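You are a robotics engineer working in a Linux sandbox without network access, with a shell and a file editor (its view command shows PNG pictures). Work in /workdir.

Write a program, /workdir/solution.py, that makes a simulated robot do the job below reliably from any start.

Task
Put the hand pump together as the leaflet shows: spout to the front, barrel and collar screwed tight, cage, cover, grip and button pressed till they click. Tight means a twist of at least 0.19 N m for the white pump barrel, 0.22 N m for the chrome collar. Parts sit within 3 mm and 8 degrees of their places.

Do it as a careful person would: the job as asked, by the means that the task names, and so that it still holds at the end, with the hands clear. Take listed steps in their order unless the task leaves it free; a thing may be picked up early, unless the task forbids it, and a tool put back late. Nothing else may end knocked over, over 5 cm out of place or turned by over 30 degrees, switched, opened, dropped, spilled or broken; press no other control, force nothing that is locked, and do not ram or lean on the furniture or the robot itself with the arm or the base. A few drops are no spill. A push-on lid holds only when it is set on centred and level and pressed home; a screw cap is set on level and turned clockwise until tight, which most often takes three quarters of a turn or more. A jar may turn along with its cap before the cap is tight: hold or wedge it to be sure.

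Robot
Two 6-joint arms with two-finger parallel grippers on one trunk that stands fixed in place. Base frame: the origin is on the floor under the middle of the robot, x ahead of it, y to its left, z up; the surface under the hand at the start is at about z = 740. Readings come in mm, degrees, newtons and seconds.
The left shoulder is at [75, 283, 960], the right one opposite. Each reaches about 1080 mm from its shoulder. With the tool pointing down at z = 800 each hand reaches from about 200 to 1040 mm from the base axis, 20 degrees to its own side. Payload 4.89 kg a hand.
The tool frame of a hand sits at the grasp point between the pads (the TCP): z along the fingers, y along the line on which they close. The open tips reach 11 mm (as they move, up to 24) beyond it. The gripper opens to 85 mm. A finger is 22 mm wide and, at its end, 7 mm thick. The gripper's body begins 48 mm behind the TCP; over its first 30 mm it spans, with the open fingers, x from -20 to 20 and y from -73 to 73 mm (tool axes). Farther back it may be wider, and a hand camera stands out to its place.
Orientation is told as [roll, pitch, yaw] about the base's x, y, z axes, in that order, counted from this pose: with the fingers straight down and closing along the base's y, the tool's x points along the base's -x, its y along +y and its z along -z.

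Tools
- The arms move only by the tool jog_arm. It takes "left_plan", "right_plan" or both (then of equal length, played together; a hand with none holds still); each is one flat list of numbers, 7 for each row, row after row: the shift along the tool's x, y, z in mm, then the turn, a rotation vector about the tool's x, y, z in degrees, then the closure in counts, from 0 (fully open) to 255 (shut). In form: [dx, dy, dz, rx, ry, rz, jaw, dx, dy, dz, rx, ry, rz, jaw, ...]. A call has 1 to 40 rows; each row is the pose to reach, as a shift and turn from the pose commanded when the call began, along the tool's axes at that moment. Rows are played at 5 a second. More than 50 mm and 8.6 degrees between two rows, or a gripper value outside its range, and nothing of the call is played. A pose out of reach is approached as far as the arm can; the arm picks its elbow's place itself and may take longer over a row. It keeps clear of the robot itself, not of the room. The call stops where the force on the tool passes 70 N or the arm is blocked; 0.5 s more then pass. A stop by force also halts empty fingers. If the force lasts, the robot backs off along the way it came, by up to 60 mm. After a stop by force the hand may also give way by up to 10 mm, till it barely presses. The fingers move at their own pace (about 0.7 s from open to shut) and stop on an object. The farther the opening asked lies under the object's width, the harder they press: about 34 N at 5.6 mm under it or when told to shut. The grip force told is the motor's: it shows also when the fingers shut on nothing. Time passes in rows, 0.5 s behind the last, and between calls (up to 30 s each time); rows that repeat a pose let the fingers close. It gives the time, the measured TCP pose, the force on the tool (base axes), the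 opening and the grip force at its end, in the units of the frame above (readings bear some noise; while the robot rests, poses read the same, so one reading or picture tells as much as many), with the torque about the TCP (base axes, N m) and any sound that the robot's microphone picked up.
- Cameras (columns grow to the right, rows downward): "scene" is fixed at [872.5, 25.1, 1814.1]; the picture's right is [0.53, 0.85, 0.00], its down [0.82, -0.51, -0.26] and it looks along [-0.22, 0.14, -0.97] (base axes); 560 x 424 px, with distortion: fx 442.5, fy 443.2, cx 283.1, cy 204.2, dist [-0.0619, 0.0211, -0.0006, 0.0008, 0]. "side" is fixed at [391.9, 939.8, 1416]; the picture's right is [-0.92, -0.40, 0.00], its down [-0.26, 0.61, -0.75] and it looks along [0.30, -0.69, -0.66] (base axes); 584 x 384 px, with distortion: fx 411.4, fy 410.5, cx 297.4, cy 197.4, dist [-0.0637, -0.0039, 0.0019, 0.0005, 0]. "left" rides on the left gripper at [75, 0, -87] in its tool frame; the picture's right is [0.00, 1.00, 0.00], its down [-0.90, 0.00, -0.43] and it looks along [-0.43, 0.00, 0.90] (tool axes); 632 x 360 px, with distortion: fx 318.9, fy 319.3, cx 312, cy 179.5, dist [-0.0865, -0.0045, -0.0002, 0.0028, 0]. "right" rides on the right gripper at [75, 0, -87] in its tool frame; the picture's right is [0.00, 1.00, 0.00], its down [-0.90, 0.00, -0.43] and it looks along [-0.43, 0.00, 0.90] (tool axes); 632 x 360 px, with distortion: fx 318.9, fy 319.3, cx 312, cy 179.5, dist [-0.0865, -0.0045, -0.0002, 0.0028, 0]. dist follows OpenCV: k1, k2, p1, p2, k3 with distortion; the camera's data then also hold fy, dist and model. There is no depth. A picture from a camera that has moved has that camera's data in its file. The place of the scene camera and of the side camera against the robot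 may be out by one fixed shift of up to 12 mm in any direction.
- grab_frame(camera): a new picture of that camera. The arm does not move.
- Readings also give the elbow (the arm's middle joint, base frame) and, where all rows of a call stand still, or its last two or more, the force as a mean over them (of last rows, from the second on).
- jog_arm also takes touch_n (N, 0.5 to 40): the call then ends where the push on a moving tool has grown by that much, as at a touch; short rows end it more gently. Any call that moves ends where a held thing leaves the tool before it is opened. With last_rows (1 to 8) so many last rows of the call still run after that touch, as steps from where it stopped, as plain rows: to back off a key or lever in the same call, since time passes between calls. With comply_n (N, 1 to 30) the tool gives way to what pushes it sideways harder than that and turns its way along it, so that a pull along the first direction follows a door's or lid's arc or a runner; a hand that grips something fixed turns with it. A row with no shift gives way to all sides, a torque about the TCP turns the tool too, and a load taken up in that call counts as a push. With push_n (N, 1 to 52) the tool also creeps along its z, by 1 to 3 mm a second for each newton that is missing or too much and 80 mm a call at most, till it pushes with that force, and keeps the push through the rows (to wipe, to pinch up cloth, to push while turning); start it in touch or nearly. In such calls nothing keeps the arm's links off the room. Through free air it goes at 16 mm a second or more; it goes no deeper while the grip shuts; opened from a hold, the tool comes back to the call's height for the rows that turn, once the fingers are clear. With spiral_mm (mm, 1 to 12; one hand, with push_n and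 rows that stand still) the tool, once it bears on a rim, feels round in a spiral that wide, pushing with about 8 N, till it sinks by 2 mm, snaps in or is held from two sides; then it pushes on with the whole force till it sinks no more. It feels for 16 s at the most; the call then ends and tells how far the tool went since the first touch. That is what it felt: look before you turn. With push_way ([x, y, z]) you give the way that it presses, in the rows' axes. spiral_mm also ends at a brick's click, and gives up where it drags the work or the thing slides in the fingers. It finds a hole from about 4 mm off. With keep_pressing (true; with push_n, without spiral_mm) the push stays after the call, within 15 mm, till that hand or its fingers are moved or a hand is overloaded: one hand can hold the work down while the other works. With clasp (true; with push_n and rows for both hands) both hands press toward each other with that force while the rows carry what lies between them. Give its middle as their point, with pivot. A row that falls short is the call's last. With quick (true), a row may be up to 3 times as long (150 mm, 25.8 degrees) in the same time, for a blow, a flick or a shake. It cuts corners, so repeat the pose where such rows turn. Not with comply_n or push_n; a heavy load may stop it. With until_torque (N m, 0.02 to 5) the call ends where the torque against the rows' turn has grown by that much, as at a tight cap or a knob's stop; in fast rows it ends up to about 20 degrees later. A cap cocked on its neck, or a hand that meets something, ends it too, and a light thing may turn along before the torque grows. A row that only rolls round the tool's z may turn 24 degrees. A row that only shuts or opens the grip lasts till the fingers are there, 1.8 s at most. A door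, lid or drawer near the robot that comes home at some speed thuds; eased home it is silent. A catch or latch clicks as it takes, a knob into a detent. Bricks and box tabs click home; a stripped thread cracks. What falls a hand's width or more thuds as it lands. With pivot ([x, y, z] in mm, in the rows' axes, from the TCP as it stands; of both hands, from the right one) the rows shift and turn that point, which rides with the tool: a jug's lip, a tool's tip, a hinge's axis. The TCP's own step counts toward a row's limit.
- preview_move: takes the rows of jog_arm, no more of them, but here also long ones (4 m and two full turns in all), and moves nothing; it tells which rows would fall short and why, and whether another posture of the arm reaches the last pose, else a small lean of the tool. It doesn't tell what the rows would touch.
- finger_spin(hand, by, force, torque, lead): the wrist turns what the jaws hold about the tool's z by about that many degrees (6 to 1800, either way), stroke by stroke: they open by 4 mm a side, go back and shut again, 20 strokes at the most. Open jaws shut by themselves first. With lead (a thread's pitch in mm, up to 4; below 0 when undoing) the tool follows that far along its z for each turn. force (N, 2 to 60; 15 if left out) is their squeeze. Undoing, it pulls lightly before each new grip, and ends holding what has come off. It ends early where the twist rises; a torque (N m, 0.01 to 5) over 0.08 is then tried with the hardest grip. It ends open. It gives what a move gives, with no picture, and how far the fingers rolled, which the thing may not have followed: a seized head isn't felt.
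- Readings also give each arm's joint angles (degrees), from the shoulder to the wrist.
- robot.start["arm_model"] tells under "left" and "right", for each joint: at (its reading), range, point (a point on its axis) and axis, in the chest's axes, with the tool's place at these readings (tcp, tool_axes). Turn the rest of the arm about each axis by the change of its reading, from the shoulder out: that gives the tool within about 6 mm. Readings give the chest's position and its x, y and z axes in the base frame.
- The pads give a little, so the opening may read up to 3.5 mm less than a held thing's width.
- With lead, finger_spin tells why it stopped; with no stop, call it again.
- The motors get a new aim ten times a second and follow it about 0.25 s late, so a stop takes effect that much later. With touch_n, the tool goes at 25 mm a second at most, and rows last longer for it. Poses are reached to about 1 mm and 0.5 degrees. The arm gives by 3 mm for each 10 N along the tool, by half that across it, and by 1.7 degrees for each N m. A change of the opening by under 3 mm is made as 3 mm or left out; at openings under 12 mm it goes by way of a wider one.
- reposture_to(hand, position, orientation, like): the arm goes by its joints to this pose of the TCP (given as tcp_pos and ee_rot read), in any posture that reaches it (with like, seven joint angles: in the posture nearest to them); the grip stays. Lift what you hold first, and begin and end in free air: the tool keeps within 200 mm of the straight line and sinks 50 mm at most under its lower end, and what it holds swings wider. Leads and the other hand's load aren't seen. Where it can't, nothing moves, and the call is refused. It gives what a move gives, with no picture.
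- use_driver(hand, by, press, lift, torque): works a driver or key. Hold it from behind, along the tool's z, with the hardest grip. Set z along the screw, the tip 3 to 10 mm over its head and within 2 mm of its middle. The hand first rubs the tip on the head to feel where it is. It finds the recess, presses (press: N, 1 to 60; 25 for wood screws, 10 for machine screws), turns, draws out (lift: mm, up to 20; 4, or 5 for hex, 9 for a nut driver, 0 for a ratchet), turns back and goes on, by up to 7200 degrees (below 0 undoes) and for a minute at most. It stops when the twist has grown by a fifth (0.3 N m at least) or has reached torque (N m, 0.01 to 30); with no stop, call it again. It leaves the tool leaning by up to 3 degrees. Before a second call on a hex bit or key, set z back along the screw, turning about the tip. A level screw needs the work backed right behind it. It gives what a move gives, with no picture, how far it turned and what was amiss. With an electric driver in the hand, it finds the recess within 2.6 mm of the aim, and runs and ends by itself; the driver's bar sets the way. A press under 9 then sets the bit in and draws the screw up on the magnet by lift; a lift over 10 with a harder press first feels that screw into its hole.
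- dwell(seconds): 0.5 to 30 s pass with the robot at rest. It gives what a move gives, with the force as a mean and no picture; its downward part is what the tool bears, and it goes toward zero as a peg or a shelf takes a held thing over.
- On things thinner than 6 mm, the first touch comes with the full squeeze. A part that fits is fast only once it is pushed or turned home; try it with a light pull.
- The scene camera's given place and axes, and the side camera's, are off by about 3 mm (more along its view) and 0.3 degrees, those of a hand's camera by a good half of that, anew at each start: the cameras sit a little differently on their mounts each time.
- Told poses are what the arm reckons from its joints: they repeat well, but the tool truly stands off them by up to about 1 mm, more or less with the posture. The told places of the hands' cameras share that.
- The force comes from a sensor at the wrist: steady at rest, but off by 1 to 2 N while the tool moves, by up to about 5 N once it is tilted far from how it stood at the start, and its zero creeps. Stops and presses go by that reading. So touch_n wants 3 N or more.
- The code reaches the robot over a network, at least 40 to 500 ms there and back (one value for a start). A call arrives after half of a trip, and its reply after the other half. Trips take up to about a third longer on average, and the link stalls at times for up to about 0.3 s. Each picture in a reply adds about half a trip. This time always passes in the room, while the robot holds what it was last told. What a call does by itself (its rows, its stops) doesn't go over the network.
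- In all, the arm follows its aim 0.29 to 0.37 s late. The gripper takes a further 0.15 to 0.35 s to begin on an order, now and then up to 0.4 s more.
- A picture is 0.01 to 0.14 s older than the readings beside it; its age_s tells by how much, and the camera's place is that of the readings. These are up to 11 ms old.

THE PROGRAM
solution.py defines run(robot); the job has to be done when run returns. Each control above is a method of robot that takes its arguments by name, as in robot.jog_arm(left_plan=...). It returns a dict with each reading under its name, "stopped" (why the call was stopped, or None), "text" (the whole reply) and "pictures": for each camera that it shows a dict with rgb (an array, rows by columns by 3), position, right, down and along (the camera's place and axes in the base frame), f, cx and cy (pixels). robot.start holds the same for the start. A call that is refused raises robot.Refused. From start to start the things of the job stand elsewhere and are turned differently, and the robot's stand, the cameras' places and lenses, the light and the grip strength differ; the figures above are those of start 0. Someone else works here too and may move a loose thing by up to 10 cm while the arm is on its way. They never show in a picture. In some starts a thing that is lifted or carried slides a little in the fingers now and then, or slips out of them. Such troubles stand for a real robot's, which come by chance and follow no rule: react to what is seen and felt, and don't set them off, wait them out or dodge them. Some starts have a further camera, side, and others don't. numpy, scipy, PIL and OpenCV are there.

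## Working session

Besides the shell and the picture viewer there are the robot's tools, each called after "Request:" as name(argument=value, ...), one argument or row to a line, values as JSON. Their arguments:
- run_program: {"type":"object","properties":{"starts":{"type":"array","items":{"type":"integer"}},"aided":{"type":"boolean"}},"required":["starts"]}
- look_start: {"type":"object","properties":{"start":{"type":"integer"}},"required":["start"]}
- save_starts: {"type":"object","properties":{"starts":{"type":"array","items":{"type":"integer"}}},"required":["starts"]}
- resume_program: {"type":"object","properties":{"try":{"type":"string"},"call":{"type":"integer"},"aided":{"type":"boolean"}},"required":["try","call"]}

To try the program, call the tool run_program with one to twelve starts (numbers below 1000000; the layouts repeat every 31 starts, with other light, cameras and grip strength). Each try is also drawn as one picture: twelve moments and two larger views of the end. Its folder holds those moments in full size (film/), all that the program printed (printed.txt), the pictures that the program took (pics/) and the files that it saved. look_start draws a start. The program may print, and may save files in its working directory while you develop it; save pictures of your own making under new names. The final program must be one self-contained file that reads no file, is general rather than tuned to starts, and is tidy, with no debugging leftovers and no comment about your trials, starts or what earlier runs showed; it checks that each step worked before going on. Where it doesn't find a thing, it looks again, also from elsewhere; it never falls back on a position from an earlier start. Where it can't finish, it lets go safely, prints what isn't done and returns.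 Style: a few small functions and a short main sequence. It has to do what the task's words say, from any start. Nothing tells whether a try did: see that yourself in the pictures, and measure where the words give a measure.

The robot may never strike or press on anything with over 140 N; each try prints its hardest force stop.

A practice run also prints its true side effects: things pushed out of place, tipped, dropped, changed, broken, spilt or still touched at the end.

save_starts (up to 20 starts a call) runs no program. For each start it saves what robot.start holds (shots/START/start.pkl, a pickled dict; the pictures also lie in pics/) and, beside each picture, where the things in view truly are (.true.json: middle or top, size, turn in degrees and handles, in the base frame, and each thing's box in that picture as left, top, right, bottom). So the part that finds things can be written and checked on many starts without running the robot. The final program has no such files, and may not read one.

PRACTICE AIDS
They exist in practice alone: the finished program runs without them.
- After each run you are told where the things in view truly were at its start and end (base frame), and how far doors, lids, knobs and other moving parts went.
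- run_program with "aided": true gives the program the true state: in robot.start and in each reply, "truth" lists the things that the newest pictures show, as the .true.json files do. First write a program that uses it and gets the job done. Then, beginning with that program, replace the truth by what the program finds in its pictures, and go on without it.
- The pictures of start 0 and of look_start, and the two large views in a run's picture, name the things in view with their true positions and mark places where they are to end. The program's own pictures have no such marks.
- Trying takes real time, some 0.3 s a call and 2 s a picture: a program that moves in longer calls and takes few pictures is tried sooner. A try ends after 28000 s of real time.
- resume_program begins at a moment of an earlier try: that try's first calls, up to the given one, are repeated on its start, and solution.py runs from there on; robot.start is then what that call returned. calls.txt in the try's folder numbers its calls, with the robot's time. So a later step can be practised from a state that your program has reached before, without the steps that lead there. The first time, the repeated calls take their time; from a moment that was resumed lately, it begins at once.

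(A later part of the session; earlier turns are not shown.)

```bash
cd /workdir; cat src/d_find.py src/e_room.py
```

```text
# ---------------------------------------------------------------- finding things

CELL = 2.0
AREA = np.stack(np.meshgrid(np.arange(480, 1200, CELL), np.arange(-420, 820, CELL), indexing="ij"), -1)


def share(views, points, colour):
    """The share of the views that show a colour at each point, and how many show the point."""
    labels = np.array([view.colours(points) for view in views])
    seen = np.sum(labels != UNSEEN, 0)
    return np.sum(labels == colour, 0) / np.maximum(seen, 1), seen


def level(xy, z):
    return np.concatenate([xy, np.broadcast_to(z, xy.shape[:-1])[..., None]], -1)


def patches(mask, least):
    """The cells of each connected patch of a map, largest first."""
    count, index = cv2.connectedComponents(mask.astype(np.uint8))
    sizes = np.bincount(index.ravel())
    return [index == i for i in np.argsort(-sizes) if i and sizes[i] * CELL ** 2 >= least]


def opened(mask, cells):
    return cv2.morphologyEx(mask.astype(np.uint8), cv2.MORPH_OPEN, np.ones((cells, cells))) > 0


def depth(mask):
    """How far each cell lies inside a region of the map."""
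    return CELL * cv2.distanceTransform(mask.astype(np.uint8), cv2.DIST_L2, 5)


def grown(mask, by):
    return depth(~mask) <= by


def peaks(scores, area, count):
    """The highest scores of a map that lie well apart, and their places."""
    for _ in range(count):
        _, score, _, (j, i) = cv2.minMaxLoc(scores)
        cv2.circle(scores, (j, i), 12, -1e4, -1)
        yield score, area[i, j]


def rectangle(cells):
    """The pose (on the table) and half sizes of the rectangle round some cells of the map."""
    middle, size, yaw = cv2.minAreaRect(AREA[cells].astype(np.float32))
    quarters = round(yaw / 90)
    return pose([*middle, TABLE], about("z", yaw - 90 * quarters)), np.roll(size, quarters) / 2


def find_boards(views):
    """The pose of the draining board, and the rectangles of the other boards."""
    teal = share(views, level(AREA, TABLE + 8), BOARD_COLOUR)[0] > 0.6
    boards = sorted(map(rectangle, patches(opened(teal, 4), 6000)), key=lambda r: abs(r[0][1, 3]) - 2 * r[1].min())
    if not boards or boards[0][1].min() < 100:
        raise Trouble("the draining board is not in sight")
    return fit(BOARD, boards[0][0], views, (20, 20, 0.01, 0.01, 0.01, 5), (6, 4, 3, 2)), boards[1:]


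def find_table(views):
    """The rectangle of the wooden table top."""
    points, votes, seen = level(AREA, TABLE), 0, 0
    for view in views:
        uv = view.project(points)
        labels = sample(view.seen, uv, cv2.INTER_NEAREST, UNSEEN)
        wooden = (labels == WOOD) & (sample(view.hue, uv)[..., 0] - view.camera.tint[0] > 0.41)
        votes, seen = votes + (wooden | (labels == BOARD_COLOUR)), seen + (labels != UNSEEN)
    top = cv2.morphologyEx(opened(votes > 0.6 * seen, 3).astype(np.uint8), cv2.MORPH_CLOSE, np.ones((3, 3)))
    return rectangle(patches(opened(top, 9), 1e4)[0])


def best_match(poses, inside, outside, views, colour):
    """How well each pose has the colour on its inside points and not on its outside points."""
    on, seen = share(views, carry(poses, np.vstack([inside, outside])), colour)
    on, seen, n = on ** 2, seen > 0, len(inside)
    return on[:, :n].sum(1) / (seen[:, :n].sum(1) + 0.05 * n) - on[:, n:].sum(1) / (seen[:, n:].sum(1) + 1)


def find_leaflet(views):
    face = [(0.7 * z, y, z) for y in np.linspace(-205, 205, 9) for z in (8, 25, 60, 110)]
    front = [(x, y, 0) for y in np.linspace(-205, 205, 12) for x in (-4, -12)]
    sides = [(x, y, 0) for x in (4, 20) for y in (215, 225)] + [(x, -y, 0) for x in (10, 40, 80) for y in (215, 225, 250)]
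    T = pose([870, 420, TABLE])
    for span, yaws in (((160, 260), range(-6, 7, 3)), ((12, 40), range(-4, 5, 2)), ((4, 8), (-1, 0, 1))):
        options = grid(np.linspace(-1, 1, 33) * span[0], np.linspace(-1, 1, 17) * span[1], yaws)
        poses = T @ pose(options * [1, 1, 0], about("z", options[:, 2]))
        T = poses[np.argmax(best_match(poses, face, front + sides, views, GREY))]
    return fit(LEAFLET, T, views, (6, 6, 0.01, 0.01, 0.01, 2), (8, 6, 4, 3, 2))


class Slices:
    """Level cuts through the room, coloured by what the views agree on; rests maps a height to the cells searched there."""

    def __init__(self, views, rests):
        x, y, long, wide = cv2.boundingRect(grown(np.any(list(rests.values()), 0), 50).astype(np.uint8))
        window = np.s_[y:y + wide, x:x + long]
        self.area, self.rests = AREA[window], {lift: cells[window] for lift, cells in rests.items() if cells.any()}
        self.labels = functools.cache(lambda z: np.array([view.colours(level(self.area, TABLE + z)) for view in views]))
        self.share = functools.cache(self.share)

    def share(self, colour, z):
        labels = self.labels(z)
        return ((np.sum(labels == colour, 0) + 0.03) / (np.sum(labels != UNSEEN, 0) + 0.1)).astype(np.float32) ** 2

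    def matches(self, shape, rotations, colour, count):
        """The poses at which the footprint of a shape fits the colour best, at the height where it is widest."""
        span = CELL * np.arange(-(shape.radius // CELL) - 4, shape.radius // CELL + 5)
        middle = foot_drop(shape, rotations[0]) + rotations[0, 2] @ shape.middle
        heights = np.arange(2 * middle - 1, 0, -3)
        cuts = shape.distance((grid(heights, span, span)[:, [1, 2, 0]] - middle * UP) @ rotations[0] + shape.middle)
        cuts = cuts.reshape(len(heights), len(span), -1).astype(np.float32)
        footprint, centre, options = cuts.min(0), (len(span) // 2,) * 2, []
        z = heights[np.argmax(np.sum(cuts[:, abs(footprint) < 1] < 1.5, 1))]
        for R in rotations:
            yaw = departure(pose(UP, R), pose(UP, rotations[0]))[5]
            turned = cv2.warpAffine(footprint, cv2.getRotationMatrix2D(centre, yaw, 1), footprint.shape, borderValue=9)
            inside, beside = turned < 0, abs(turned - 4) < 2
            kernel = (inside / inside.sum() - beside / beside.sum()).astype(np.float32)
            for lift, cells in self.rests.items():
                scores = cv2.filter2D(self.share(colour, 4 * round((z + lift) / 4)), -1, kernel) * cells
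                options += [(score, level(xy, TABLE + lift + middle), R) for score, xy in peaks(scores, self.area, count)]
        kept = []
        for score, place, R in sorted(options, key=lambda option: -option[0]):
            if score > 0.12 and all(norm(place - other) > 20 or np.trace(R.T @ held) < 1 for other, held in kept):
                kept.append((place, R))
        return [pose(place - R @ shape.middle, R) for place, R in kept[:count]]


def find_base(views, allowed):
    """The pose of the pump's base: where the views have edges on its block's outline and on the rims of its neck."""
    contrasts, cells = [view.contrast() for view in views], grid(*[CELL * np.arange(-40, 41)] * 2)
    scores = 0
    for z, shape in ((20, BLOCK), (50, NECK), (60, NECK), (64, NECK)):
        uvs = [view.project(level(AREA, TABLE + z)) for view in views]
        seen = sum(sample(view.seen, uv, cv2.INTER_NEAREST, UNSEEN) != UNSEEN for view, uv in zip(views, uvs))
        edges = sum(sample(contrast, uv) for contrast, uv in zip(contrasts, uvs)) / (seen + 0.3)
        away = abs(shape.distance(level(cells, z - 3))).reshape(81, 81)
        on, off = away < 1.2, abs(away - 5) < 1.2
        scores = scores + cv2.filter2D(edges.astype(np.float32), -1, (on / on.sum() - 0.7 * off / off.sum())) * allowed
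    found = []
    for _, xy in peaks(scores, AREA, 5):
        near = nearest(views, level(xy, TABLE))
        for yaw in (-5, 0, 5):
            T = fit(BASE, pose(level(xy, TABLE), about("z", yaw)), near, (10, 10, 0.01, 0.01, 0.01, 10), (6, 4, 3, 2))
            found.append((edge_support(BLOCK, T, near) + edge_support(NECK, T, near), T))
    score, T = max(found, key=lambda candidate: candidate[0])
    if score < 0.6:
        raise Trouble("the pump's base is not in sight")
    return T


def nearest(views, point, count=4):
    """The views that show the place round a point best."""
    around = point + grid((-20, 0, 20), (-20, 0, 20), (0, 20))
    worth = [np.mean(view.colours(around) != UNSEEN) ** 2 / view.scale(point) ** 2 for view in views]
    return [views[i] for i in np.argsort(worth)[::-1][:count] if worth[i] > 0] or views[:1]


def attitudes(part):
    """The ways in which a part can rest on a level top, as stacks of rotations that differ in yaw only."""
    yaws = about("z", np.arange(0, 360, 10.0 if part.shape.radius > 40 else 22.5))
    if part is SPOUT:
        return [yaws, yaws @ about("x", 180.0)]
    if part in (BALL, GASKET, SEAL):
        return [yaws[:1]]
    lying = yaws @ about("y", {BARREL: 99.0, PLUNGER: 94.7}.get(part, 90.0))
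    return [yaws[:1], lying] + [yaws[:1] @ about("x", 180.0)] * (part not in (BUTTON, PLUNGER))


def foot_drop(shape, R):
    """How far the lowest point of a turned shape lies under its origin."""
    return -np.min(shape.corners @ R[2])


def surroundings(shape, T, view):
    """Points that show just beside a shape, and farther round it."""
    eye = into(T, view.frame[:3, 3])
    span = np.linspace(-1, 1, 45) * (1.2 * shape.radius + 14)
    across = np.stack(np.meshgrid(span, span), -1).reshape(-1, 2) @ view.frame[:3, :2].T @ T[:3, :3]
    P = shape.middle + unit(shape.middle - eye) * shape.radius + across
    rim, near = shape.blocks(P, eye, -1.5), shape.blocks(P, eye, -5)
    return carry(T, P[near & ~rim]), carry(T, P[~near])


def faces(part, T, view):
    """The points of a part that show: those lit from above, those that mirror the ground, and those in a hollow."""
    (points, normals), eye = part.coloured.skin, into(T, view.frame[:3, 3])
    sight = unit(points - eye)
    facing = -np.sum(sight * normals, 1)
    shows = ~part.shape.blocks(points, eye) & (facing > np.linspace(0.1, 0.9, len(points)))
    out = sight + 2 * facing[:, None] * normals if part.shade is CHROME else normals
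    hollow, rise = part.shape.blocks(points + 0.3 * normals, points + 100 * out) & (part.shade is CHROME), out @ T[2, :3]
    return [carry(T, points[shows & kind]) for kind in (~hollow & (rise > 0.4), ~hollow & (rise < -0.3), hollow)]


def likeness(part, T, views):
    """How much a part at a pose looks like what the views show there: above 0 if it does."""
    on, beside, shades, bore = [], [], [], []
    for view in views:
        top, mirror, hollow = faces(part, T, view)
        near, far = surroundings(part.coloured, T, view)
        for tally, labels in ((on, view.colours(top)), (beside, view.colours(np.vstack([near, mirror])))):
            tally.append(labels[labels != UNSEEN] == part.colour)
        lit, far = top[view.colours(top) == part.colour], far[view.colours(far) <= WOOD]
        if len(lit) > 3 and len(far) > 3:
            ground = np.median(view.lightness(far) + 0.27 * (view.colours(far) == WOOD))
            shades.append(np.median(view.lightness(lit)) - ground)
            if part.shade is CHROME:
                bore += [sign * (view.lightness(P) < ground - 1.1) for sign, P in ((-1, top), (-1, mirror), (1, hollow))]
    on, beside, bore = (np.concatenate(tally + [np.zeros(5)]).mean() for tally in (on, beside, bore))
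    shade = np.median(shades) if shades else np.mean(part.shade)
    LOG[:] = edge_support(part.shape, T, views), on, beside, shade, bore
    return LOG[0] + on - beside + 2 * bore - max(part.shade[0] - shade, shade - part.shade[1], 0) - 0.8


LOG = [0, 0, 0, 0]


def candidates(parts, views, rests, count):
    """Poses at which the views may show the parts, with the weight of the evidence."""
    slices, found = Slices(views, rests), []
    for part in parts:
        for rotations in attitudes(part):
            for T in slices.matches(part.coloured, rotations, part.colour, count):
                near = nearest(views, carry(T, part.shape.middle))
                T = fit(part.shape, T, near, (4, 4, 2, 10, 10, 10), (7, 5, 3, 2, 2))
                length = len(part.shape.outline(into(T, near[0].frame[:3, 3]), 1.0)[0])
                found.append((likeness(part, T, near) * length ** 0.25 + 0.1 * (tilt(T) < 45), part, T))
    return found


def overlap(part, T, other, U):
    return other.shape.distance(into(U, carry(T, part.shape.skin[0]))).min() < -2


def assign(found, least):
    """Gives each part its best pose that no better candidate has taken."""
    chosen = {}
    for score, part, T in sorted(found, key=lambda option: -option[0]):
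        if score > least and part not in chosen and not any(overlap(part, T, *other) for other in chosen.items()):
            chosen[part] = T
    return chosen


def rested(part, xy, R, lift):
    """The pose of a turned part with its middle over a place and its lowest point on a top."""
    return pose(level(xy - R[:2] @ part.shape.middle, TABLE + lift + foot_drop(part.shape, R)), R)


def settle(part, T, views):
    """Refines the pose of a part, and lays it level on a top where it is nearly so."""
    free = fit(part.shape, T, views, (3, 3, 3, 10, 10, 10), (4, 3, 2, 2))
    off = min((tilt(free) - tilt(turns[0]) for turns in attitudes(part)), key=abs)
    T = nudge(free, np.r_[0, 0, 0, off * unit(np.cross(free[:3, 2], UP))], carry(free, part.shape.middle))
    low = T[2, 3] - foot_drop(part.shape, T[:3, :3]) - TABLE
    drop = min(low - np.array([0, 8, 16, 20]), key=abs) * (low < 24)
    T = fit(part.shape, shifted(T, -drop * UP), views, (2, 2, 0.01 if low < 24 else 2, 0.001, 0.001, 5), (3, 2))
    slight = np.radians(abs(off)) * part.shape.radius < 2.5 + 0.02 * part.shape.radius
    return T if slight or part is BALL or edge_support(part.shape, T, views) > 0.9 * edge_support(part.shape, free, views) else free


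def stances(part, T, lifts):
    """The ways in which a part may stand, lie or lean on some tops at about the place of a pose."""
    xy, turns = carry(T, part.shape.middle)[:2], list(about("z", [0.0, -3, 3, -6, 6]) @ T[:3, :3])
    if part is BARREL or part.shape.radius < 40:
        turns += list(np.concatenate(attitudes(part)))
    if part is not BALL and part.shape.height < 25:
        turns += list(about("z", np.arange(0, 360, 30.0)) @ about("y", 14.0 if part is GASKET else 25.0))
    return [rested(part, xy, R, lift) for R in turns for lift in lifts]


def examine(part, T, views, lifts):
    """How well close views show a part at about a pose, and its true pose there."""
    shifts, rough = grid(np.arange(-6, 6.1, 1.2), np.arange(-6, 6.1, 1.2), [0]), []
    for U in stances(part, T, lifts):
        scores = sum(view.overlay(part.shape, U, shifts) for view in views)
        U = shifted(U, shifts[scores.argmax()])
        rough.append((scores.max() / len(views) + likeness(part, U, views), U))
    options = [settle(part, U, views) for _, U in sorted(rough, key=lambda option: -option[0])[:8]] + [settle(part, T, views)]
    return max(((likeness(part, U, views) + 0.05 * (tilt(U) < 0.1), U) for U in options), key=lambda option: option[0])


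# ---------------------------------------------------------------- the room

class Room:
    """What stands where."""

    def __init__(self):
        self.base = self.board = self.leaflet = self.table = self.tops = None
        self.fixtures, self.parts, self.fitted = [], {}, []
        self.false_leads, self.failed_grasps = [], []

    def furnish(self, views):
        """Finds the table and what stands on it besides the pump's parts."""
        board, others = find_boards(views)
        table, half = find_table(views)
        self.leaflet = find_leaflet(views)
        self.table = np.all(abs(into(table, level(AREA, TABLE))[..., :2]) < half + 2, -1)
        self.fixtures = [(Shape(box((half[0] + 5, half[0] + 200), (-900, 900), (0, 900))), table), (LEAFLET, self.leaflet)]
        for T, (x, y) in others:
            self.table &= ((AREA[..., 1] - T[1, 3]) * np.sign(board[1, 3] - T[1, 3]) > y + 3) | (abs(AREA[..., 0] - T[0, 3]) > x + 15)
            self.fixtures.append((Shape(box((-x, x), (-y, y), (0, 8)), box((20 - x, x - 20), (20 - y, y - 20), (8, 55))), T))
        if self.base is None:
            self.base, board = calibrate([BASE, BOARD], [find_base(views, self.table), board], views, (4, 3, 2, 2))
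        self.board = board
        self.fixtures += [(BOARD, board)] + [(shape, board @ pose(at)) for shape, at in NESTS]
        self.tops = 8 * sum(self.distance(level(AREA, TABLE + z), 1, PARTS) < 0 for z in (6, 14))

    def study(self, views):
        """Notes what stands where, from views of the whole table."""
        for view in views:
            view.label()
        self.furnish(views)
        views = [self.hide(view) for view in views]
        self.parts = {part: self.parts[part] for part in self.fitted}
        for count, least in ((3, 0.6), (6, 0)):
            self.parts.update(self.search([part for part in PARTS if part not in self.parts], views, self.table, count, least))

    def hide(self, view):
        """Leaves the leaflet and the pump out of a view's colours."""
        if self.base is not None:
            pump = [(NUT, self.base), (NECK, self.base)] + [(part.shape, self.parts[part]) for part in self.fitted]
            for shape, T in [(LEAFLET, self.leaflet)] + pump:
                view.seen[view.cover(shape, T, 3)] = UNSEEN
        return view

    def distance(self, P, horizon, without=()):
        """How far points are from the nearest thing, up to a horizon."""
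        flat = P.reshape(-1, 3)
        nearest, low, high = np.minimum(flat[:, 2] - TABLE, horizon), flat.min(0), flat.max(0)
        things = self.fixtures + [(BASE, self.base)] * (self.base is not None)
        for shape, T in things + [(part.shape, T) for part, T in self.parts.items() if part not in without]:
            corners = carry(T, shape.corners)
            least, most = corners.min(0) - horizon - 1, corners.max(0) + horizon + 1
            if np.all(least < high) and np.all(most > low):
                near = np.all((flat > least) & (flat < most), 1)
                nearest[near] = np.minimum(nearest[near], shape.distance(into(T, flat[near])))
        return nearest.reshape(P.shape[:-1])

    def search(self, parts, views, region, count, least=0.6):
        """The poses of those of the parts that the views show in a region, off the places of the others."""
        region = region & self.table
        for other, T in self.parts.items():
            if other not in parts:
                region[region] = other.shape.distance(into(T, level(AREA[region], carry(T, other.shape.middle)[2]))) > 2
        rests = {lift: region & grown(self.tops == lift, 12) for lift in (0, 8, 16)}
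        found = candidates(parts, views, rests, count) if parts and region.any() else []
        return assign([(score - self.doubt(part, T), part, T) for score, part, T in found], least)

    def doubt(self, part, T):
        """How much it speaks against a pose that a close look has failed to find the part there."""
        return 0.5 * sum(other is part and norm(carry(T, part.shape.middle) - place) < 20 for other, place in self.false_leads)

    def around(self, part, radius):
        return norm(AREA - carry(self.parts[part], part.coloured.middle)[:2]) < radius

    def inspect(self, part, views):
        """Whether close views show a part about where it was; notes its pose if so."""
        lifts = np.unique(self.tops[self.around(part, part.shape.radius + 4)])
        guesses = [self.parts[part], *self.search([part], views, self.around(part, 25), 2).values()]
        score, T = max((examine(part, T, views, lifts) for T in guesses), key=lambda option: option[0])
        twin = {BUSH: BUTTON, BUTTON: BUSH}.get(part)
        if twin in self.loose() and examine(twin, T, views, lifts)[0] > max(score, 0.3):
            self.parts[part], self.parts[twin] = self.parts[twin], T
            return False
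        if score > 0.25:
            self.parts[part] = T
        else:
            self.false_leads.append((part, carry(self.parts[part], part.shape.middle)))
        return score > 0.25

    def review(self, views):
        """Follows loose parts that the views show to have left their places."""
        for part in self.loose():
            T = self.parts[part]
            near = [view for view in views if np.all(view.colours(carry(T, part.shape.corners)) != UNSEEN)]
            if near and likeness(part, T, near) < -0.3:
                self.parts.update(self.search([part], views, self.around(part, 125), 3, 1.5))

    def loose(self):
        return [part for part in self.parts if part not in self.fitted]

    def top(self, T):
        """The height over the table of the lowest top round a place."""
        return self.tops[norm(AREA - T[:2, 3]) < 40].min(initial=8)

    def home(self, part):
        """The pose of a part in the finished pump."""
        T = shifted(self.base, part.seat * UP)
        if part in (VALVE, COVER):
            T[:2, 3] = carry(self.parts[SPOUT], [SPOUT_SEAT, 0, 0])[:2]
        return T @ pose([0, 0, 0], about("z", 180.7 * (part is SPOUT)))

    def standoff(self, part):
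        """How high a part stands over its place on the pump; infinite if it is elsewhere."""
        off = self.parts.get(part, np.eye(4))[:3, 3] - self.home(part)[:3, 3]
        return off[2] if norm(off[:2]) < 12 and off[2] > -10 else np.inf

    def threaded(self, part):
        return part.twist and self.standoff(part) < part.proud

    def drop(self, part):
        """Notes that a part has fallen onto the table from where it was."""
        self.parts[part] = rested(part, carry(self.parts[part], part.shape.middle)[:2], np.eye(3), 0)

    def entry(self, part):
        """The height of the top of the pump over which a part has to go."""
        home = self.home(part)
        under = [other for other in self.fitted if norm(self.parts[other][:2, 3] - home[:2, 3]) < 10]
        return max([self.parts[other][2, 3] + other.shape.height for other in under] + [home[2, 3] + 8])

    def crowded(self, xy):
        """Whether the finished pump would leave the hand no room over some places."""
        spout = self.home(SPOUT)
        return SPOUT.shape.distance(into(spout, level(xy, spout[2, 3] + 10))) < 58

    def spots(self, part, arms):
        """Free level places that the arms reach, for setting a part down, best first."""
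        taken = np.any([self.distance(level(AREA, TABLE + self.tops + z), 1, [part]) < 0.9 for z in (2, 12, 24)], 0)
        free = np.maximum(*[depth(self.table & ~taken & (self.tops == lift)) for lift in (0, 8)])
        worth = np.minimum(free - 0.6 * part.shape.radius, 45) - 1e3 * (free < 0.6 * part.shape.radius + 8)
        worth -= 1e3 * grown(self.crowded(AREA), 10)
        for arm in arms:
            worth -= np.abs(norm(AREA - arm.pan[:2]) - 680) ** 2 / 1200 + 1e3 * (norm(AREA - arm.pan[:2]) > 880)
        worth += np.minimum(self.distance(level(AREA, TABLE + 90), 90, [part]), 90) / 4
        found = peaks(worth, level(AREA, TABLE + self.tops), 8)
        return np.reshape([spot for score, spot in found if score > -500], (-1, 3))
```

```bash
cd /workdir; cat src/f_arm.py src/g_plan.py
```

```text
# ---------------------------------------------------------------- the arms

OPEN = 85.0
HAND = np.array([(0, 0, -88, 44), (0, 0, -135, 45), (0, 0, -185, 48), (75, 0, -87, 32), (45, 0, -112, 32)], float)


@functools.cache
def finger_points(width):
    bodies = fingers(width).bodies
    return np.vstack([b.corners for b in bodies]
                     + [line for k, b in enumerate(bodies) for line, _ in b.outline(None, 5 if k < 2 else 18, ())])


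class Arm:
    """An arm: aim is the pose it was told, tool the pose it reads, and load the part it holds with its pose in the tool."""

    def __init__(self, robot, side, room):
        self.robot, self.side, self.room, self.camera = robot, side, room, Camera()
        self.sign = 1 if side == "left" else -1
        self.pan = np.array([60.0, 420.0 * self.sign, robot.start["chest position"][2]])
        self.rest = pose([520, 540 * self.sign, 1060], DOWN)
        self.opening, self.load, self.clicked, self.other = OPEN, None, False, None
        self.read(robot.start)
        self.aim = self.tool

    def read(self, reply):
        rotation = Rotation.from_euler("xyz", reply[self.side + "_ee_rot"], degrees=True).as_matrix()
        self.tool = pose(reply[self.side + "_tcp_pos"], rotation @ DOWN)
        self.width, self.stopped = reply[self.side + "_grip_width"], reply["stopped"] or ""
        self.holds = self.width > 2 and reply[self.side + "_grasp_force"] > 3
        self.clicked |= any(word in reply["text"].partition("heard:")[2].partition("\n")[0] for word in ("snap", "click"))

    def wrist(self, position, axis):
        """The direction from which the last joint counts, and the places of the wrist's three joints."""
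        last = position - 242 * axis
        x, y = np.moveaxis((last - self.pan)[..., :2], -1, 0)
        heading = np.arctan2(y, x) + self.sign * np.arcsin(np.minimum(134 / np.hypot(x, y), 1))
        side = np.stack([-np.sin(heading), np.cos(heading), 0 * heading], -1)
        zero = unit(np.cross(side, axis))
        return zero, np.stack([last, last + 99.7 * zero, last + 99.7 * zero + 134 * self.sign * side], -2)

    def spin(self, T):
        """The angle of the last joint."""
        zero = self.wrist(T[..., :3, 3], T[..., :3, 2])[0]
        return np.degrees(np.arctan2(-np.sum(zero * T[..., :3, 1], -1), np.sum(zero * T[..., :3, 0], -1)))

    def reach(self, T):
        """How much reach is left at a pose; below 0 if the arm can't get there."""
        left = 812 - norm(self.wrist(T[..., :3, 3], T[..., :3, 2])[1][..., 2, :] - self.pan)
        return np.where((abs(self.spin(T)) < 169) & (tilt(T) > 123), left, -1)

    def clearance(self, T, width, without=(), horizon=8):
        """How far the hand, the wrist and the load stay from the room at a stack of poses."""
        points = finger_points(round(width))
        if self.load:
            part, held = self.load
            points, without = np.vstack([points, carry(held, part.shape.skin[0][:120])]), [part]
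        balls = np.concatenate([carry(T, HAND[:, :3]), self.wrist(T[..., :3, 3], T[..., :3, 2])[1]], -2)
        body = self.room.distance(balls, 62 + horizon, without) - np.r_[HAND[:, 3], 55, 55, 62]
        return np.minimum(self.room.distance(carry(T, points), horizon, without).min(-1), body.min(-1))

    def leg(self, a, b, fineness=1):
        """Poses a row apart from a to b, with the last joint turning the way that its range allows."""
        def between(t):
            position, axis = (np.outer(1 - t, a[:3, k]) + np.outer(t, b[:3, k]) for k in (3, 2))
            axis, spin = unit(axis), np.radians(np.interp(t, (0, 1), (self.spin(a), self.spin(b))))[:, None]
            zero = self.wrist(position, axis)[0]
            x = np.cos(spin) * zero + np.sin(spin) * np.cross(axis, zero)
            return pose(position, np.stack([x, np.cross(axis, x), axis], -1))

        rough = Rotation.from_matrix(between(np.linspace(0, 1, 13))[:, :3, :3])
        turned = 12 * np.degrees((rough[1:] * rough[:-1].inv()).magnitude().max())
        rows = int(max(norm(b[:3, 3] - a[:3, 3]) / (18 if self.load else 46), turned / 7.8)) + 1
        return between(np.linspace(0, 1, rows * fineness + 1)[1:])

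    def raised(self, T, height, pull):
        """A pose lifted to a height and drawn in toward the shoulder, as far as asked or as its reach needs."""
        inward = unit((self.pan - T[:3, 3]) * [1, 1, 0])
        options = shifted(T, UP * max(height - T[2, 3], 0) + np.outer(np.arange(pull, 300, 10), inward))
        return options[np.argmax(self.reach(options) > 3)]

    def route(self, goal, width):
        """The shortest way to a pose that keeps off the room: up, across and down."""
        hang = carry(self.load[1], self.load[0].shape.corners)[:, 2].max() if self.load else 0
        heights = TABLE + max(hang, 24) + np.arange(65 if self.load else 115, 330, 25)
        near = norm(goal[:2, 3] - self.aim[:2, 3]) < 45
        best, least = None, np.inf
        for back, height, pull in itertools.product((0, 70), [0] * bool(near) + list(heights), (0, 90)):
            if back and best:
                break
            out, over = backed(self.aim, back), backed(goal, back)
            keys = [self.aim, out, self.raised(out, height, pull), self.raised(over, height, pull), over, goal]
            legs = [(a, b) for a, b in itertools.pairwise(keys) if not np.allclose(a, b)] or [(goal, goal)]
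            path = np.concatenate([self.leg(a, b, 2 if self.load else 3) for a, b in legs])
            if len(path) < least and self.reach(path[3:]).min(initial=0) >= 0:
                gaps = self.clearance(path, width, horizon=16)
                cost = len(path) + np.sum(np.maximum(15 - gaps, 0) ** 2) / 6
                if cost < least and gaps.min() > min(gaps[0], 1.5) - 0.5:
                    best, least = legs, cost
        if best is None:
            raise Trouble(f"there is no free way for the {self.side} arm")
        return np.concatenate([rows for a, b in best for rows in (self.leg(a, b), b[None])] + [goal[None]])

    def play(self, path, **options):
        """Runs through poses until they end or the robot stops."""
        while len(path):
            steps = np.linalg.inv(self.aim) @ path[:40]
            turns = Rotation.from_matrix(steps[:, :3, :3]).as_rotvec(degrees=True)
            count = max(1, np.argmin(np.append((norm(turns) < 170) & (norm(np.diff(turns, axis=0, prepend=0)) < 8.5), False)))
            rows = np.c_[steps[:count, :3, 3], turns[:count], np.full(count, np.clip((85.3 - self.opening) / 0.335, 0, 255))]
            self.read(self.robot.jog_arm(**{self.side + "_plan": rows.ravel().tolist()}, **options))
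            self.follow(path[count - 1])
            if self.load and ("left the tool" in self.stopped or not self.holds):
                part, held = self.load
                self.room.parts[part], self.load = self.tool @ held, None
                if self.room.standoff(part) == np.inf:
                    self.room.drop(part)
                raise Trouble(f"the {part.name} slipped out of the fingers")
            path = path[:0] if self.stopped else path[count:]

    def follow(self, goal):
        """Keeps track of the pose that the arm was told, which its readings only scatter round."""
        if "row's line" in self.stopped:
            way = unit(goal[:3, 3] - self.aim[:3, 3])
            goal = pose(self.aim[:3, 3] + way * (way @ (self.tool[:3, 3] - self.aim[:3, 3])), goal[:3, :3])
        off = departure(self.tool, goal)
        adrift = norm(off[:3]) > 2 or norm(off[3:]) > 2 or "now the measured" in self.stopped
        self.aim = self.tool if adrift else nudge(goal, off * (0 if self.stopped else 0.25), goal[:3, 3])

    def travel(self, goal, opening=None):
        """Goes to a pose through free air, once the other arm is out of the way."""
        if goal is not self.rest and norm(self.other.aim[:3, 3] - self.other.rest[:3, 3]) > 10:
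            self.other.travel(self.other.rest)
        path = self.route(goal, self.width if opening is None else opening)
        self.opening = self.opening if opening is None else opening
        self.play(path)
        if self.stopped or norm(self.tool[:3, 3] - goal[:3, 3]) > 5:
            raise Trouble(f"the {self.side} arm did not get where it should: {self.stopped}")

    def slide(self, goal, touch=None, step=9.0):
        """Goes straight to a pose; with a touch force it feels its way, and slowly at the end."""
        way = departure(goal, self.aim)
        length = max(norm(way[:3]), 0.1)
        marks = np.r_[0:8:2.5, 10:length:step] if touch else np.r_[0, 0:length:min(15 if self.load else 30, 7 * length / (norm(way[3:]) + 0.1))]
        path = np.array([nudge(self.aim, way * (1 - mark / length), self.aim[:3, 3]) for mark in marks[marks < length][::-1]])
        self.play(path, **({"touch_n": touch} if touch else {}))

    def feel(self, goal, least, touch=5, step=3.5):
        """Feels its way toward a pose; a touch more than the least distance short of it is made sure of."""
        for _ in range(3):
            before = self.tool
            self.slide(goal, touch, step)
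            if norm(self.tool[:3, 3] - goal[:3, 3]) < least or norm(self.tool[:3, 3] - before[:3, 3]) < 1.5:
                break

    def grip(self, opening):
        self.opening = opening
        self.play(self.aim[None])

    def look(self):
        picture = self.robot.grab_frame(camera=self.side)["pictures"][self.side]
        return self.room.hide(View(picture, self.camera, self.tool, self.width))


# ---------------------------------------------------------------- planning

HOVER, LIFT = 50.0, 35.0


def vantage(arm, point, part, views=(), back=70):
    """A tool pose from which the camera sees a point well, and otherwise than the views so far; None if there is none."""
    options = grid(range(0, 360, 15), (0, 12, 24, 36, 46), (back, back + 30, back + 70))
    R = turn(np.outer(options[:, 1], np.cross(unit((point - arm.pan) * [1, 1, 0]), UP))) @ about("z", options[:, 0]) @ DOWN
    T = pose(point - options[:, 2:] * R[:, :, 2], R)
    eyes = carry(T, CAMERA[None, :3, 3])[:, 0]
    cost = abs(arm.spin(T) - arm.spin(arm.aim)) / 120 + abs(arm.spin(T)) / 300 + options[:, 1] / 30 + options[:, 2] / 50
    cost += np.maximum(angle(eyes - point, UP) - 35, 0) / 10
    for view in views:
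        cost += np.maximum(43 - angle(eyes - point, view.frame[:3, 3] - point), 0) / 6
    sights = point + np.linspace(0.15, 0.8, 14)[:, None, None] * (eyes - point)
    cost += np.maximum(12 - arm.room.distance(sights, 12, [part]).min(0), 0) / 4
    cost[(arm.reach(T) < 8) | (arm.clearance(T, OPEN, horizon=20) < 18)] = np.inf
    return T[cost.argmin()] if cost.min() < np.inf else None


def grasp_poses(part, lean, height, aside, deep):
    """Tool poses in a part's frame that take its axis at a height, so far beside the pads' middle and behind their tips."""
    R = about("y", lean) @ DOWN
    return pose(np.outer(height, UP) - aside[:, None] * R[:, :, 0] + (deep - tip_reach(part.width))[:, None] * R[:, :, 2], R)


def wall_grasps():
    """The soft gasket is pinched by its wall with a corner of the pads, since their whole width could wedge in it."""
    lean = np.array([-20.0, 20, -30, 30])
    side, none = np.sign(lean), np.zeros(4)
    G = shifted(grasp_poses(GASKET, lean, none + GASKET.tips, -11 * side, none), np.c_[4 * side, none + GASKET_WALL, none])
    return G, 1 - abs(lean) / 200


def fitting_grasps(part):
    """The grasps along its axis with which a part goes onto the pump, and their merits."""
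    if part is GASKET:
        return wall_grasps()
    higher, aside = grid((0, 1.2, 2.5, 4, 7), (0, -3.5, 3.5, -7, 7)).T
    higher, aside = (values[part.tips + higher < part.hold[1] - 2] for values in (higher, aside))
    return grasp_poses(part, 0 * aside, part.tips + higher, aside, 0 * aside), 1 - 0.1 * higher - 0.05 * abs(aside)


@functools.cache
def moving_grasps(part):
    """Grasps from all sides that hold a part well enough to move it, and their merits."""
    if part is GASKET:
        return wall_grasps()
    low, high = part.hold
    heights = np.linspace(low, high, 2 + int((high - low) / 14) + 1)[1:-1]
    options = grid(np.arange(-180, 180, 7.5), heights, (-8, -4, 0, 4, 8), (0.5, 1.5, 2.5, 3.5, 4.5, 6, 8, 10, 13, 17))
    G = grasp_poses(part, *options.T)
    line = carry(np.linalg.inv(G), np.outer(np.linspace(low, high, 25)[1::2], UP))
    inside = np.minimum(11 - abs(line[..., 0]), tip_reach(part.width) - line[..., 2])
    merit = np.minimum(np.clip(inside / 3.5, 0, 1).mean(1) * (high - low) / min(high - low, 14), 1)
    merit -= abs(options[:, 1] - part.shape.middle[2]) / 200 + abs(options[:, 2]) / 150
    G, merit = G[merit > 0.15], merit[merit > 0.15]
    free = part.shape.distance(carry(G, finger_points(round(part.width + 4))[::2])).min(1) > 0.5
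    return G[free], merit[free]


def ease(arm, part, T, opening):
    """How easily the hand gets to a stack of poses and away again: 0 at best."""
    around = np.stack([T, backed(T, 3), backed(T, 20), backed(T, HOVER), shifted(T, LIFT * UP)])
    reach = arm.reach(around).min(0)
    score = np.full(len(T), -np.inf)
    if np.any(reach > 6):
        T, around, reach, within = T[reach > 6], around[:, reach > 6], reach[reach > 6], reach > 6
        gaps = arm.clearance(around, opening, [part], 4)
        score[within] = np.where(gaps.min(0) < 0.1, -np.inf, -0.2 * np.maximum(3 - gaps[1:].min(0), 0))
        score[within] -= (180 - tilt(T)) / 120 + abs(arm.spin(T)) / 900 + np.maximum(25 - reach, 0) / 100
    return score


def opening_for(part):
    return part.width + 11


def plan(arm, part, grasps, places, worth):
    """The best way to take a part from where it lies to one of the places.

    Gives the grasp for taking it, the same grasp as it counts at the place (a round part may turn), and the place.
    """
    G, merit = grasps
    tips = grid((-11, 11), (-part.width / 2 - 7, part.width / 2 + 7), [tip_reach(part.width)])
    floor = TABLE + 8 * ((places[0, 2, 3] - foot_drop(part.shape, places[0, :3, :3]) - TABLE + 1) // 8)
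    if part is not SPOUT:
        usable = (tilt(places[0] @ G) > 124) & (carry(places[0] @ G, tips)[..., 2].min(1) > floor + 0.2)
        G, merit = G[usable], merit[usable]
    T, rolls = arm.room.parts[part], pose([0, 0, 0], about("z", np.arange(0, 360, 15.0)))
    turned = (rolls[:, None] @ G).reshape(-1, 4, 4)
    there, tools = turned if part is SPOUT else np.tile(G, (len(rolls), 1, 1)), T @ turned
    merit = np.tile(merit, len(rolls))
    for failed in arm.room.failed_grasps:
        merit = merit - 0.3 * (norm((tools - failed)[:, :3, :3].reshape(-1, 9)) < 0.5)
    rough = merit - (360 - tilt(tools) - tilt(places[0] @ there)) / 120 + np.random.default_rng(0).uniform(0, 0.25, len(merit))
    rough[(arm.reach(tools) < 8) | (tilt(places[0] @ there) < 124)] = -np.inf
    rough[carry(tools, tips)[..., 2].min(1) < TABLE + arm.room.top(T)] = -np.inf
    order = np.argsort(-rough)[:np.sum(rough > -np.inf)]
    best = (-np.inf, None)
    for batch in np.split(order[:2400], range(300, min(len(order), 2400), 300)):
        if len(batch) and best[1] is None:
            score = merit[batch] + ease(arm, part, tools[batch], opening_for(part))
            score[part.shape.distance(carry(turned[batch], finger_points(round(opening_for(part))))).min(1) < 2.5] = -np.inf
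            for k in np.argsort(-score)[:24]:
                if score[k] > best[0]:
                    total = score[k] + worth + ease(arm, part, places @ there[batch[k]], opening_for(part))
                    if total.max() > best[0]:
                        best = (total.max(), (turned[batch[k]], there[batch[k]], places[total.argmax()]))
    return best


def resting_places(part, spots, upright, shoulder):
    """Stacks of poses for a part at the spots, upright or lying with its top toward a shoulder, and their worth."""
    yaws = np.arange(0, 360, 30.0) if upright else np.arange(-100, 101, 25.0)
    toward = np.degrees(np.arctan2(*(shoulder - spots)[:, 1::-1].T))
    worth = -np.add.outer(0.03 * np.arange(len(spots)), abs(yaws) / 300 * (not upright)).ravel()
    lying = {BARREL: 99.0, PLUNGER: 94.7}.get(part, 90.0)
    for R in [np.eye(3)] if upright else [about("y", lying), about("z", 180.0) @ about("y", -lying)]:
        turns = about("z", np.add.outer(toward, yaws)) @ R
        for fall in (0,) if upright else (0, 5):
            middle = spots[:, None] + UP * (foot_drop(part.shape, R) + R[2] @ part.shape.middle + fall)
            yield pose(middle - turns @ part.shape.middle, turns).reshape(-1, 4, 4), worth - fall / 20


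def plan_move(arms, part):
    """How to bring a part upright into the left arm's reach, or else a step nearer to that: arm, grasps and place."""
    for upright in (True, False):
        for arm in arms:
            if norm(arm.room.parts[part][:2, 3] - arm.pan[:2]) < 1120:
                spots = arm.room.spots(part, {arms[0], arm})
                options = [plan(arm, part, moving_grasps(part), *places)
                           for places in resting_places(part, spots, upright, arms[0].pan) if len(spots)]
                yield from [(score - 2 * (not upright), arm, way) for score, way in options if way]
```

```bash
cd /workdir; cat src/h_job.py src/z_main.py
```

```text
# ---------------------------------------------------------------- looking round

SURVEY = {"right": [(690, -100, 1080, 25.5), (690, -260, 1080, 25.5), (760, -260, 1060, 0), (760, -100, 1060, 0)],
          "left": [(690, y, 1080, 25.5) for y in (560, 400, 240, 80)] + [(725, 80, 1127, 0), (725, 240, 1127, 0)]}


def survey(arms, aside=0):
    """Looks over the whole table with both hand cameras and notes what stands where."""
    views = []
    for arm in arms[::-1]:
        own = []
        for x, y, z, pitch in SURVEY[arm.side]:
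            R = about("y", pitch) @ DOWN
            arm.travel(arm.raised(pose([x, y + aside, z] - R @ CAMERA[:3, 3], R), 0, 0), OPEN)
            own.append(arm.look())
        arm.camera.balance(own)
        views += own
    arms[0].room.study(views)
    return views


def sight_in(arm, shape, T, point):
    """Looks at a point of a thing from all round, which fixes both the thing's pose and the camera's place on the hand."""
    views = []
    for yaw, height in ((0, 75), (-70, 55), (-145, 85), (0, 125), (70, 85), (145, 55)):
        tools = pose(carry(T, point) + np.outer(height + np.arange(0, 80, 10), UP), about("z", yaw) @ DOWN)
        usable = (arm.reach(tools) > 0) & (arm.clearance(tools, OPEN, horizon=15) > 12)
        if usable.any():
            arm.travel(tools[usable.argmax()], OPEN)
            views.append(arm.look())
    if len(views) > 2:
        T, = calibrate([shape], [centre_camera(shape, T, views)], views, (4, 3, 2, 2, 2))
    if len(views) < 3 or edge_support(shape, T, views) < 0.3:
        raise Trouble(f"the {arm.side} camera can't be sighted in")
    return T


def get_bearings(arms):
    """Finds everything, and fixes the cameras' places and the pump's axis."""
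    (left, right), room = arms, arms[0].room
    views = survey(arms)
    room.base = sight_in(left, BASE, room.base, 45 * UP)
    sight_in(right, BOARD, room.board, BOARD.corners.min(0) + 20 * UP)
    room.study(views)


def look_at(arms, part, back, point=None):
    """Three views of the place where a part was last seen."""
    point = carry(arms[0].room.parts[part], part.shape.middle if point is None else point)
    for arm in sorted(arms, key=lambda arm: norm(point[:2] - arm.pan[:2]) - 150 * arm.sign - 1e3 * arm.sign * (point[2] > 820)):
        views = []
        while len(views) < 3 and (T := vantage(arm, point, part, views, back)) is not None:
            arm.travel(T, OPEN)
            views.append(arm.look())
        if views:
            return views
    raise Trouble(f"no camera gets near the {part.name}")


def locate(arms, part):
    """Finds a loose part afresh: where it was, then farther round, then on the whole table."""
    room = arms[0].room
    for aside in (0, 0, 60, -50, 30, -25):
        if part not in room.parts:
            survey(arms, aside)
        if part in room.parts:
            views = look_at(arms, part, 70)
            if room.inspect(part, views):
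                room.review(views)
                return views
            views += look_at(arms, part, 170)
            region = room.around(part, 160)
            del room.parts[part]
            room.parts.update(room.search([part], views, region, 4))
    raise Lost(f"the {part.name} is nowhere to be seen")


def sight_spout(arms):
    """Measures how the spout is turned on the barrel, and where its valve seat is."""
    room = arms[0].room
    views = look_at(arms, SPOUT, 70, [SPOUT_SEAT, 0, 36])
    hiding = [(part.shape, room.parts[part]) for part in room.fitted if part is not SPOUT]
    starts = room.home(SPOUT) @ pose([0, 0, 0], about("z", np.arange(-21, 21.1, 3)))
    fits = [fit(SPOUT.shape, T, views, (1, 1, 0.5, 0.01, 0.01, 3), hiding=hiding) for T in starts]
    T = max(fits, key=lambda T: edge_support(SPOUT.shape, T, views, hiding))
    room.parts[SPOUT] = fit(Shape(SPOUT.shape.bodies[1]), T, views, (1, 1, 0.3, 0.01, 0.01, 0.01), (2, 2), hiding=hiding)
    return departure(T, room.home(SPOUT))[5]


# ---------------------------------------------------------------- handling

def pick(arm, part, grasp, there, views):
    """Takes a part and lifts it; views are those that showed where it lies."""
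    room, T = arm.room, arm.room.parts[part]
    room.failed_grasps.append(T @ grasp)
    arm.travel(backed(T @ grasp, HOVER), opening_for(part))
    if views:
        views = [arm.look()] + [view for view in views if view.camera is arm.camera]
        T = fit(part.shape, T, views, (2, 2, 0.01, 0.01, 0.01, 2), (4, 3, 2, 2))
        if edge_support(part.shape, T, views[:1]) < 0.32:
            raise Trouble(f"the {part.name} is no longer where it was")
    goal = T @ grasp
    arm.slide(backed(goal, 25))
    arm.feel(shifted(goal, -2 * part.thin * UP), 1.5 + 2.5 * part.thin, 4, 9)
    if norm(arm.tool[:3, 3] - goal[:3, 3]) > 3.5:
        raise Trouble(f"the fingers met something on their way to the {part.name}")
    arm.grip(max(part.width - 8, 0))
    if not arm.holds or not -2.5 - 4.7 * (part is SEAL) < arm.width - part.width < 2.5:
        raise Trouble(f"the fingers did not get the {part.name}")
    off = departure(np.linalg.inv(arm.tool) @ T, np.linalg.inv(grasp)) * [part is not GASKET, 0, 1, 0, 1, 1]
    arm.load = part, nudge(np.linalg.inv(there), off, np.linalg.inv(there)[:3, 3])
    if not room.threaded(part):
        arm.slide(shifted(arm.aim, LIFT * UP))
    room.failed_grasps.clear()


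def check_hold(arm):
    """Looks whether the part has slid in the fingers, and notes how it lies in them now. The gasket swings in its pinch."""
    (part, held), view = arm.load, arm.look()
    T = arm.tool @ held
    if part is GASKET:
        slides, spread, axes = np.outer(np.arange(-7.5, 8, 2.5), T[:3, 0]), (2, 0.7, 0.3, 1.5, 4, 0.1), T[:3, :3]
    else:
        across = unit(np.cross(arm.tool[:3, 1], UP))
        axes = np.c_[across, arm.tool[:3, 1], np.cross(across, arm.tool[:3, 1])]
        slides, spread = np.outer((0, 3, 6, 9), -UP), (0.3, 0.3, 1.5, 0.5, 3, 1)
    fits = [fit(part.shape, shifted(T, slid), [view], spread, (5, 4, 3, 2), axes) for slid in slides]
    scores = [edge_support(part.shape, U, [view]) - 0.006 * norm(slid) * (part is not GASKET) for slid, U in zip(slides, fits)]
    U = fits[np.argmax(scores)]
    if max(scores) > 0.3 and norm(carry(U, part.shape.corners) - carry(T, part.shape.corners)).max() > 2 * (part is not GASKET):
        arm.load = part, np.linalg.inv(arm.tool) @ U


def tool_for(arm, place):
    return place @ np.linalg.inv(arm.load[1])


def release(arm):
    part, held = arm.load
    arm.room.parts[part], arm.load = arm.tool @ held, None
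    arm.grip(opening_for(part) - 3)
    arm.slide(backed(arm.aim, HOVER - 10))


def set_down(arm, place):
    arm.travel(tool_for(arm, shifted(place, LIFT * UP)))
    check_hold(arm)
    arm.slide(tool_for(arm, shifted(place, 14 * UP)))
    arm.feel(tool_for(arm, shifted(place, -4 * UP)), 6, 4, 9)
    release(arm)


def landing(room, part):
    """The pose at which a part is let go. The gasket, held by its wall, is hooked over the barrel's top."""
    if part is not GASKET:
        return room.home(part)
    T = shifted(room.home(part), (room.entry(part) + 1 - room.home(part)[2, 3]) * UP)
    return nudge(T, np.r_[0, 0, 0, 6 * T[:3, 0]], carry(T, [0, GASKET_WALL, 0]))


def fetch(arms, part):
    """Gets a part into the left hand, upright; if it lies amiss or too far off, it is moved first."""
    left, room = arms[0], arms[0].room
    for _ in range(6):
        views = [] if room.standoff(part) < np.inf else locate(arms, part)
        if tilt(room.parts[part]) < 1:
            way = plan(left, part, fitting_grasps(part), landing(room, part)[None], 0)[1]
            if way:
                return pick(left, part, *way[:2], views)
        move(arms, part, views)
    raise Trouble(f"the {part.name} can't be brought upright")


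def make_room(arms):
    """Moves the parts aside that the growing pump would hem in."""
    room = arms[0].room
    for part in PARTS[PARTS.index(GASKET):]:
        if part in room.parts and room.crowded(carry(room.parts[part], part.shape.middle)[:2]):
            move(arms, part, locate(arms, part))


def move(arms, part, views):
    """Puts a part on a free spot: upright in the left arm's reach, or a step nearer to that."""
    best = (-np.inf, None, None)
    for option in plan_move(arms, part):
        best = max(best, option, key=lambda o: o[0])
        if best[0] > 0:
            break
    if best[1] is None:
        raise Trouble(f"there is no way to take the {part.name}")
    _, arm, (grasp, there, place) = best
    pick(arm, part, grasp, there, views)
    set_down(arm, place)


# ---------------------------------------------------------------- fitting

SEATED = 2.4


def seat(arm, part):
    """Lowers the held part onto the pump as far as it goes; where it meets a rim, it tries a little aside."""
    room = arm.room
    place = landing(room, part)
    over = room.entry(part) - place[2, 3] + 5 * (part is GASKET)
    arm.travel(tool_for(arm, shifted(place, (over + 22) * UP)))
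    check_hold(arm)
    for radius, way in [(0, 0), *itertools.product((1.4, 2.8), (0, 180, 60, 240, 120, 300))]:
        goal = tool_for(arm, shifted(place, about("z", float(way))[:, 0] * radius))
        arm.slide(shifted(goal, (over + 5) * UP))
        arm.feel(shifted(goal, -4 * UP), 4 + part.proud)
        if (arm.tool @ arm.load[1])[2, 3] < room.home(part)[2, 3] + part.proud:
            return
        arm.slide(shifted(goal, (over + 8) * UP), touch=15)
        if arm.stopped:
            return
    raise Trouble(f"the {part.name} does not go on")


def tighten(arm, part):
    """Screws the held part down until the twist is reached."""
    arm.room.parts[part], arm.load = arm.room.home(part), None
    for _ in range(3):
        arm.read(arm.robot.finger_spin(hand=arm.side, by=1500, force=30, torque=part.twist, lead=2))
        arm.aim, arm.opening = arm.tool, arm.width
        if "rose to the torque" in arm.stopped:
            return arm.slide(backed(arm.aim, HOVER - 10))
    raise Trouble(f"the {part.name} does not get tight")


def push_home(arm, part):
    """Pushes on a part with the finger tips, until it clicks if it should, and notes how high it then stands."""
    room, home = arm.room, arm.room.home(part)
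    down = pose(home[:3, 3] + (part.top + tip_reach(part.straddle)) * UP, room.base[:3, :3] @ DOWN)
    start = max(room.entry(part) - home[2, 3] + 3, 12) if part.straddle else 12
    room.parts[part] = home
    arm.travel(shifted(down, (start + 12) * UP), part.straddle)
    arm.slide(shifted(down, start * UP))
    arm.feel(shifted(down, -5 * UP), 6.5, 7)
    for force in (22, 36, 50) if part.clicks else (15,):
        height = arm.tool[2, 3] - down[2, 3]
        if -SEATED < height < part.proud and (not arm.clicked if part.clicks else height > 1.5 and not part.twist):
            arm.play(np.array([arm.aim] * 8), push_n=force)
            arm.slide(shifted(down, (height + 5) * UP))
            arm.feel(shifted(down, -5 * UP), 6.5, 7)
    room.parts[part] = shifted(home, (arm.tool[2, 3] - down[2, 3]) * UP)
    arm.slide(shifted(down, (start + 12) * UP))
    if room.standoff(part) < -SEATED:
        room.drop(part)


def install(arms, part):
    """Fits one part and checks that it is home. One that was left on the pump is felt for first."""
    left, room = arms[0], arms[0].room
    if room.standoff(part) < np.inf:
        push_home(left, part)
    if room.standoff(part) > SEATED:
        fetch(arms, part)
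        if not room.threaded(part):
            seat(left, part)
        if part.twist:
            tighten(left, part)
        else:
            release(left)
        push_home(left, part)
    if room.standoff(part) > SEATED:
        raise Trouble(f"the {part.name} is not on its seat")
    if part.clicks and not left.clicked:
        raise Trouble(f"the {part.name} has not clicked")
    room.parts[part], left.clicked = room.home(part), False
    room.fitted.append(part)


def true_spout(arms):
    """Turns the spout back to the front if it has strayed, as long as the collar leaves it free to turn."""
    left, room = arms[0], arms[0].room
    for _ in range(4):
        if abs(sight_spout(arms)) < 2 or COLLAR in room.fitted:
            return
        grasps = pose([82, 0, 14 + tip_reach(20)], about("z", [0.0, 180]) @ DOWN)
        grasp = grasps[np.argmax(ease(left, SPOUT, room.parts[SPOUT] @ grasps, 34))]
        left.travel(backed(room.parts[SPOUT] @ grasp, HOVER), 34)
        left.feel(room.parts[SPOUT] @ grasp, 2)
        left.grip(18)
        left.slide(room.home(SPOUT) @ grasp)
        left.grip(34)
        left.slide(backed(left.aim, HOVER))
    raise Trouble("the spout does not point to the front")


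def recover(arm):
    """Gets a hand away from where it is, and sets down what it holds."""
    if arm.load:
        part, held = arm.load
        arm.slide(shifted(arm.aim, HOVER * UP))
        spots = arm.room.spots(part, [arm])
        places, worth = next(resting_places(part, spots, True, arm.pan))
        load, arm.load = arm.load, None
        worth = worth + ease(arm, part, places @ np.linalg.inv(held), opening_for(part))
        arm.load = load
        set_down(arm, places[worth.argmax()])
    elif arm.clearance(arm.aim[None], arm.width, horizon=16)[0] < 15:
        arm.grip(min(max(arm.opening, arm.width) + 8, OPEN))
        arm.slide(backed(arm.aim, HOVER - 10))


def persist(arms, step, *what):
    """Tries a step again after trouble, a few times."""
    for left in range(5, -1, -1):
        try:
            return step(*what)
        except Trouble as trouble:
            print(trouble)
            for arm in arms:
                with contextlib.suppress(Trouble):
                    recover(arm)
            if not left:
                raise


def run(robot):
    room = Room()
    left, right = arms = [Arm(robot, side, room) for side in ("left", "right")]
    left.other, right.other = right, left
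    try:
        persist(arms, get_bearings, arms)
        persist(arms, make_room, arms)
        for part in PARTS:
            if part in (COLLAR, VALVE):
                persist(arms, true_spout, arms)
            persist(arms, install, arms, part)
        print("The pump is put together.")
    except (Trouble, Lost, robot.Refused) as trouble:
        print(f"Stopped: {trouble}. Not done:", ", ".join(part.name for part in PARTS if part not in room.fitted))
    for arm in arms:
        with contextlib.suppress(Trouble, robot.Refused):
            arm.travel(arm.rest)
```

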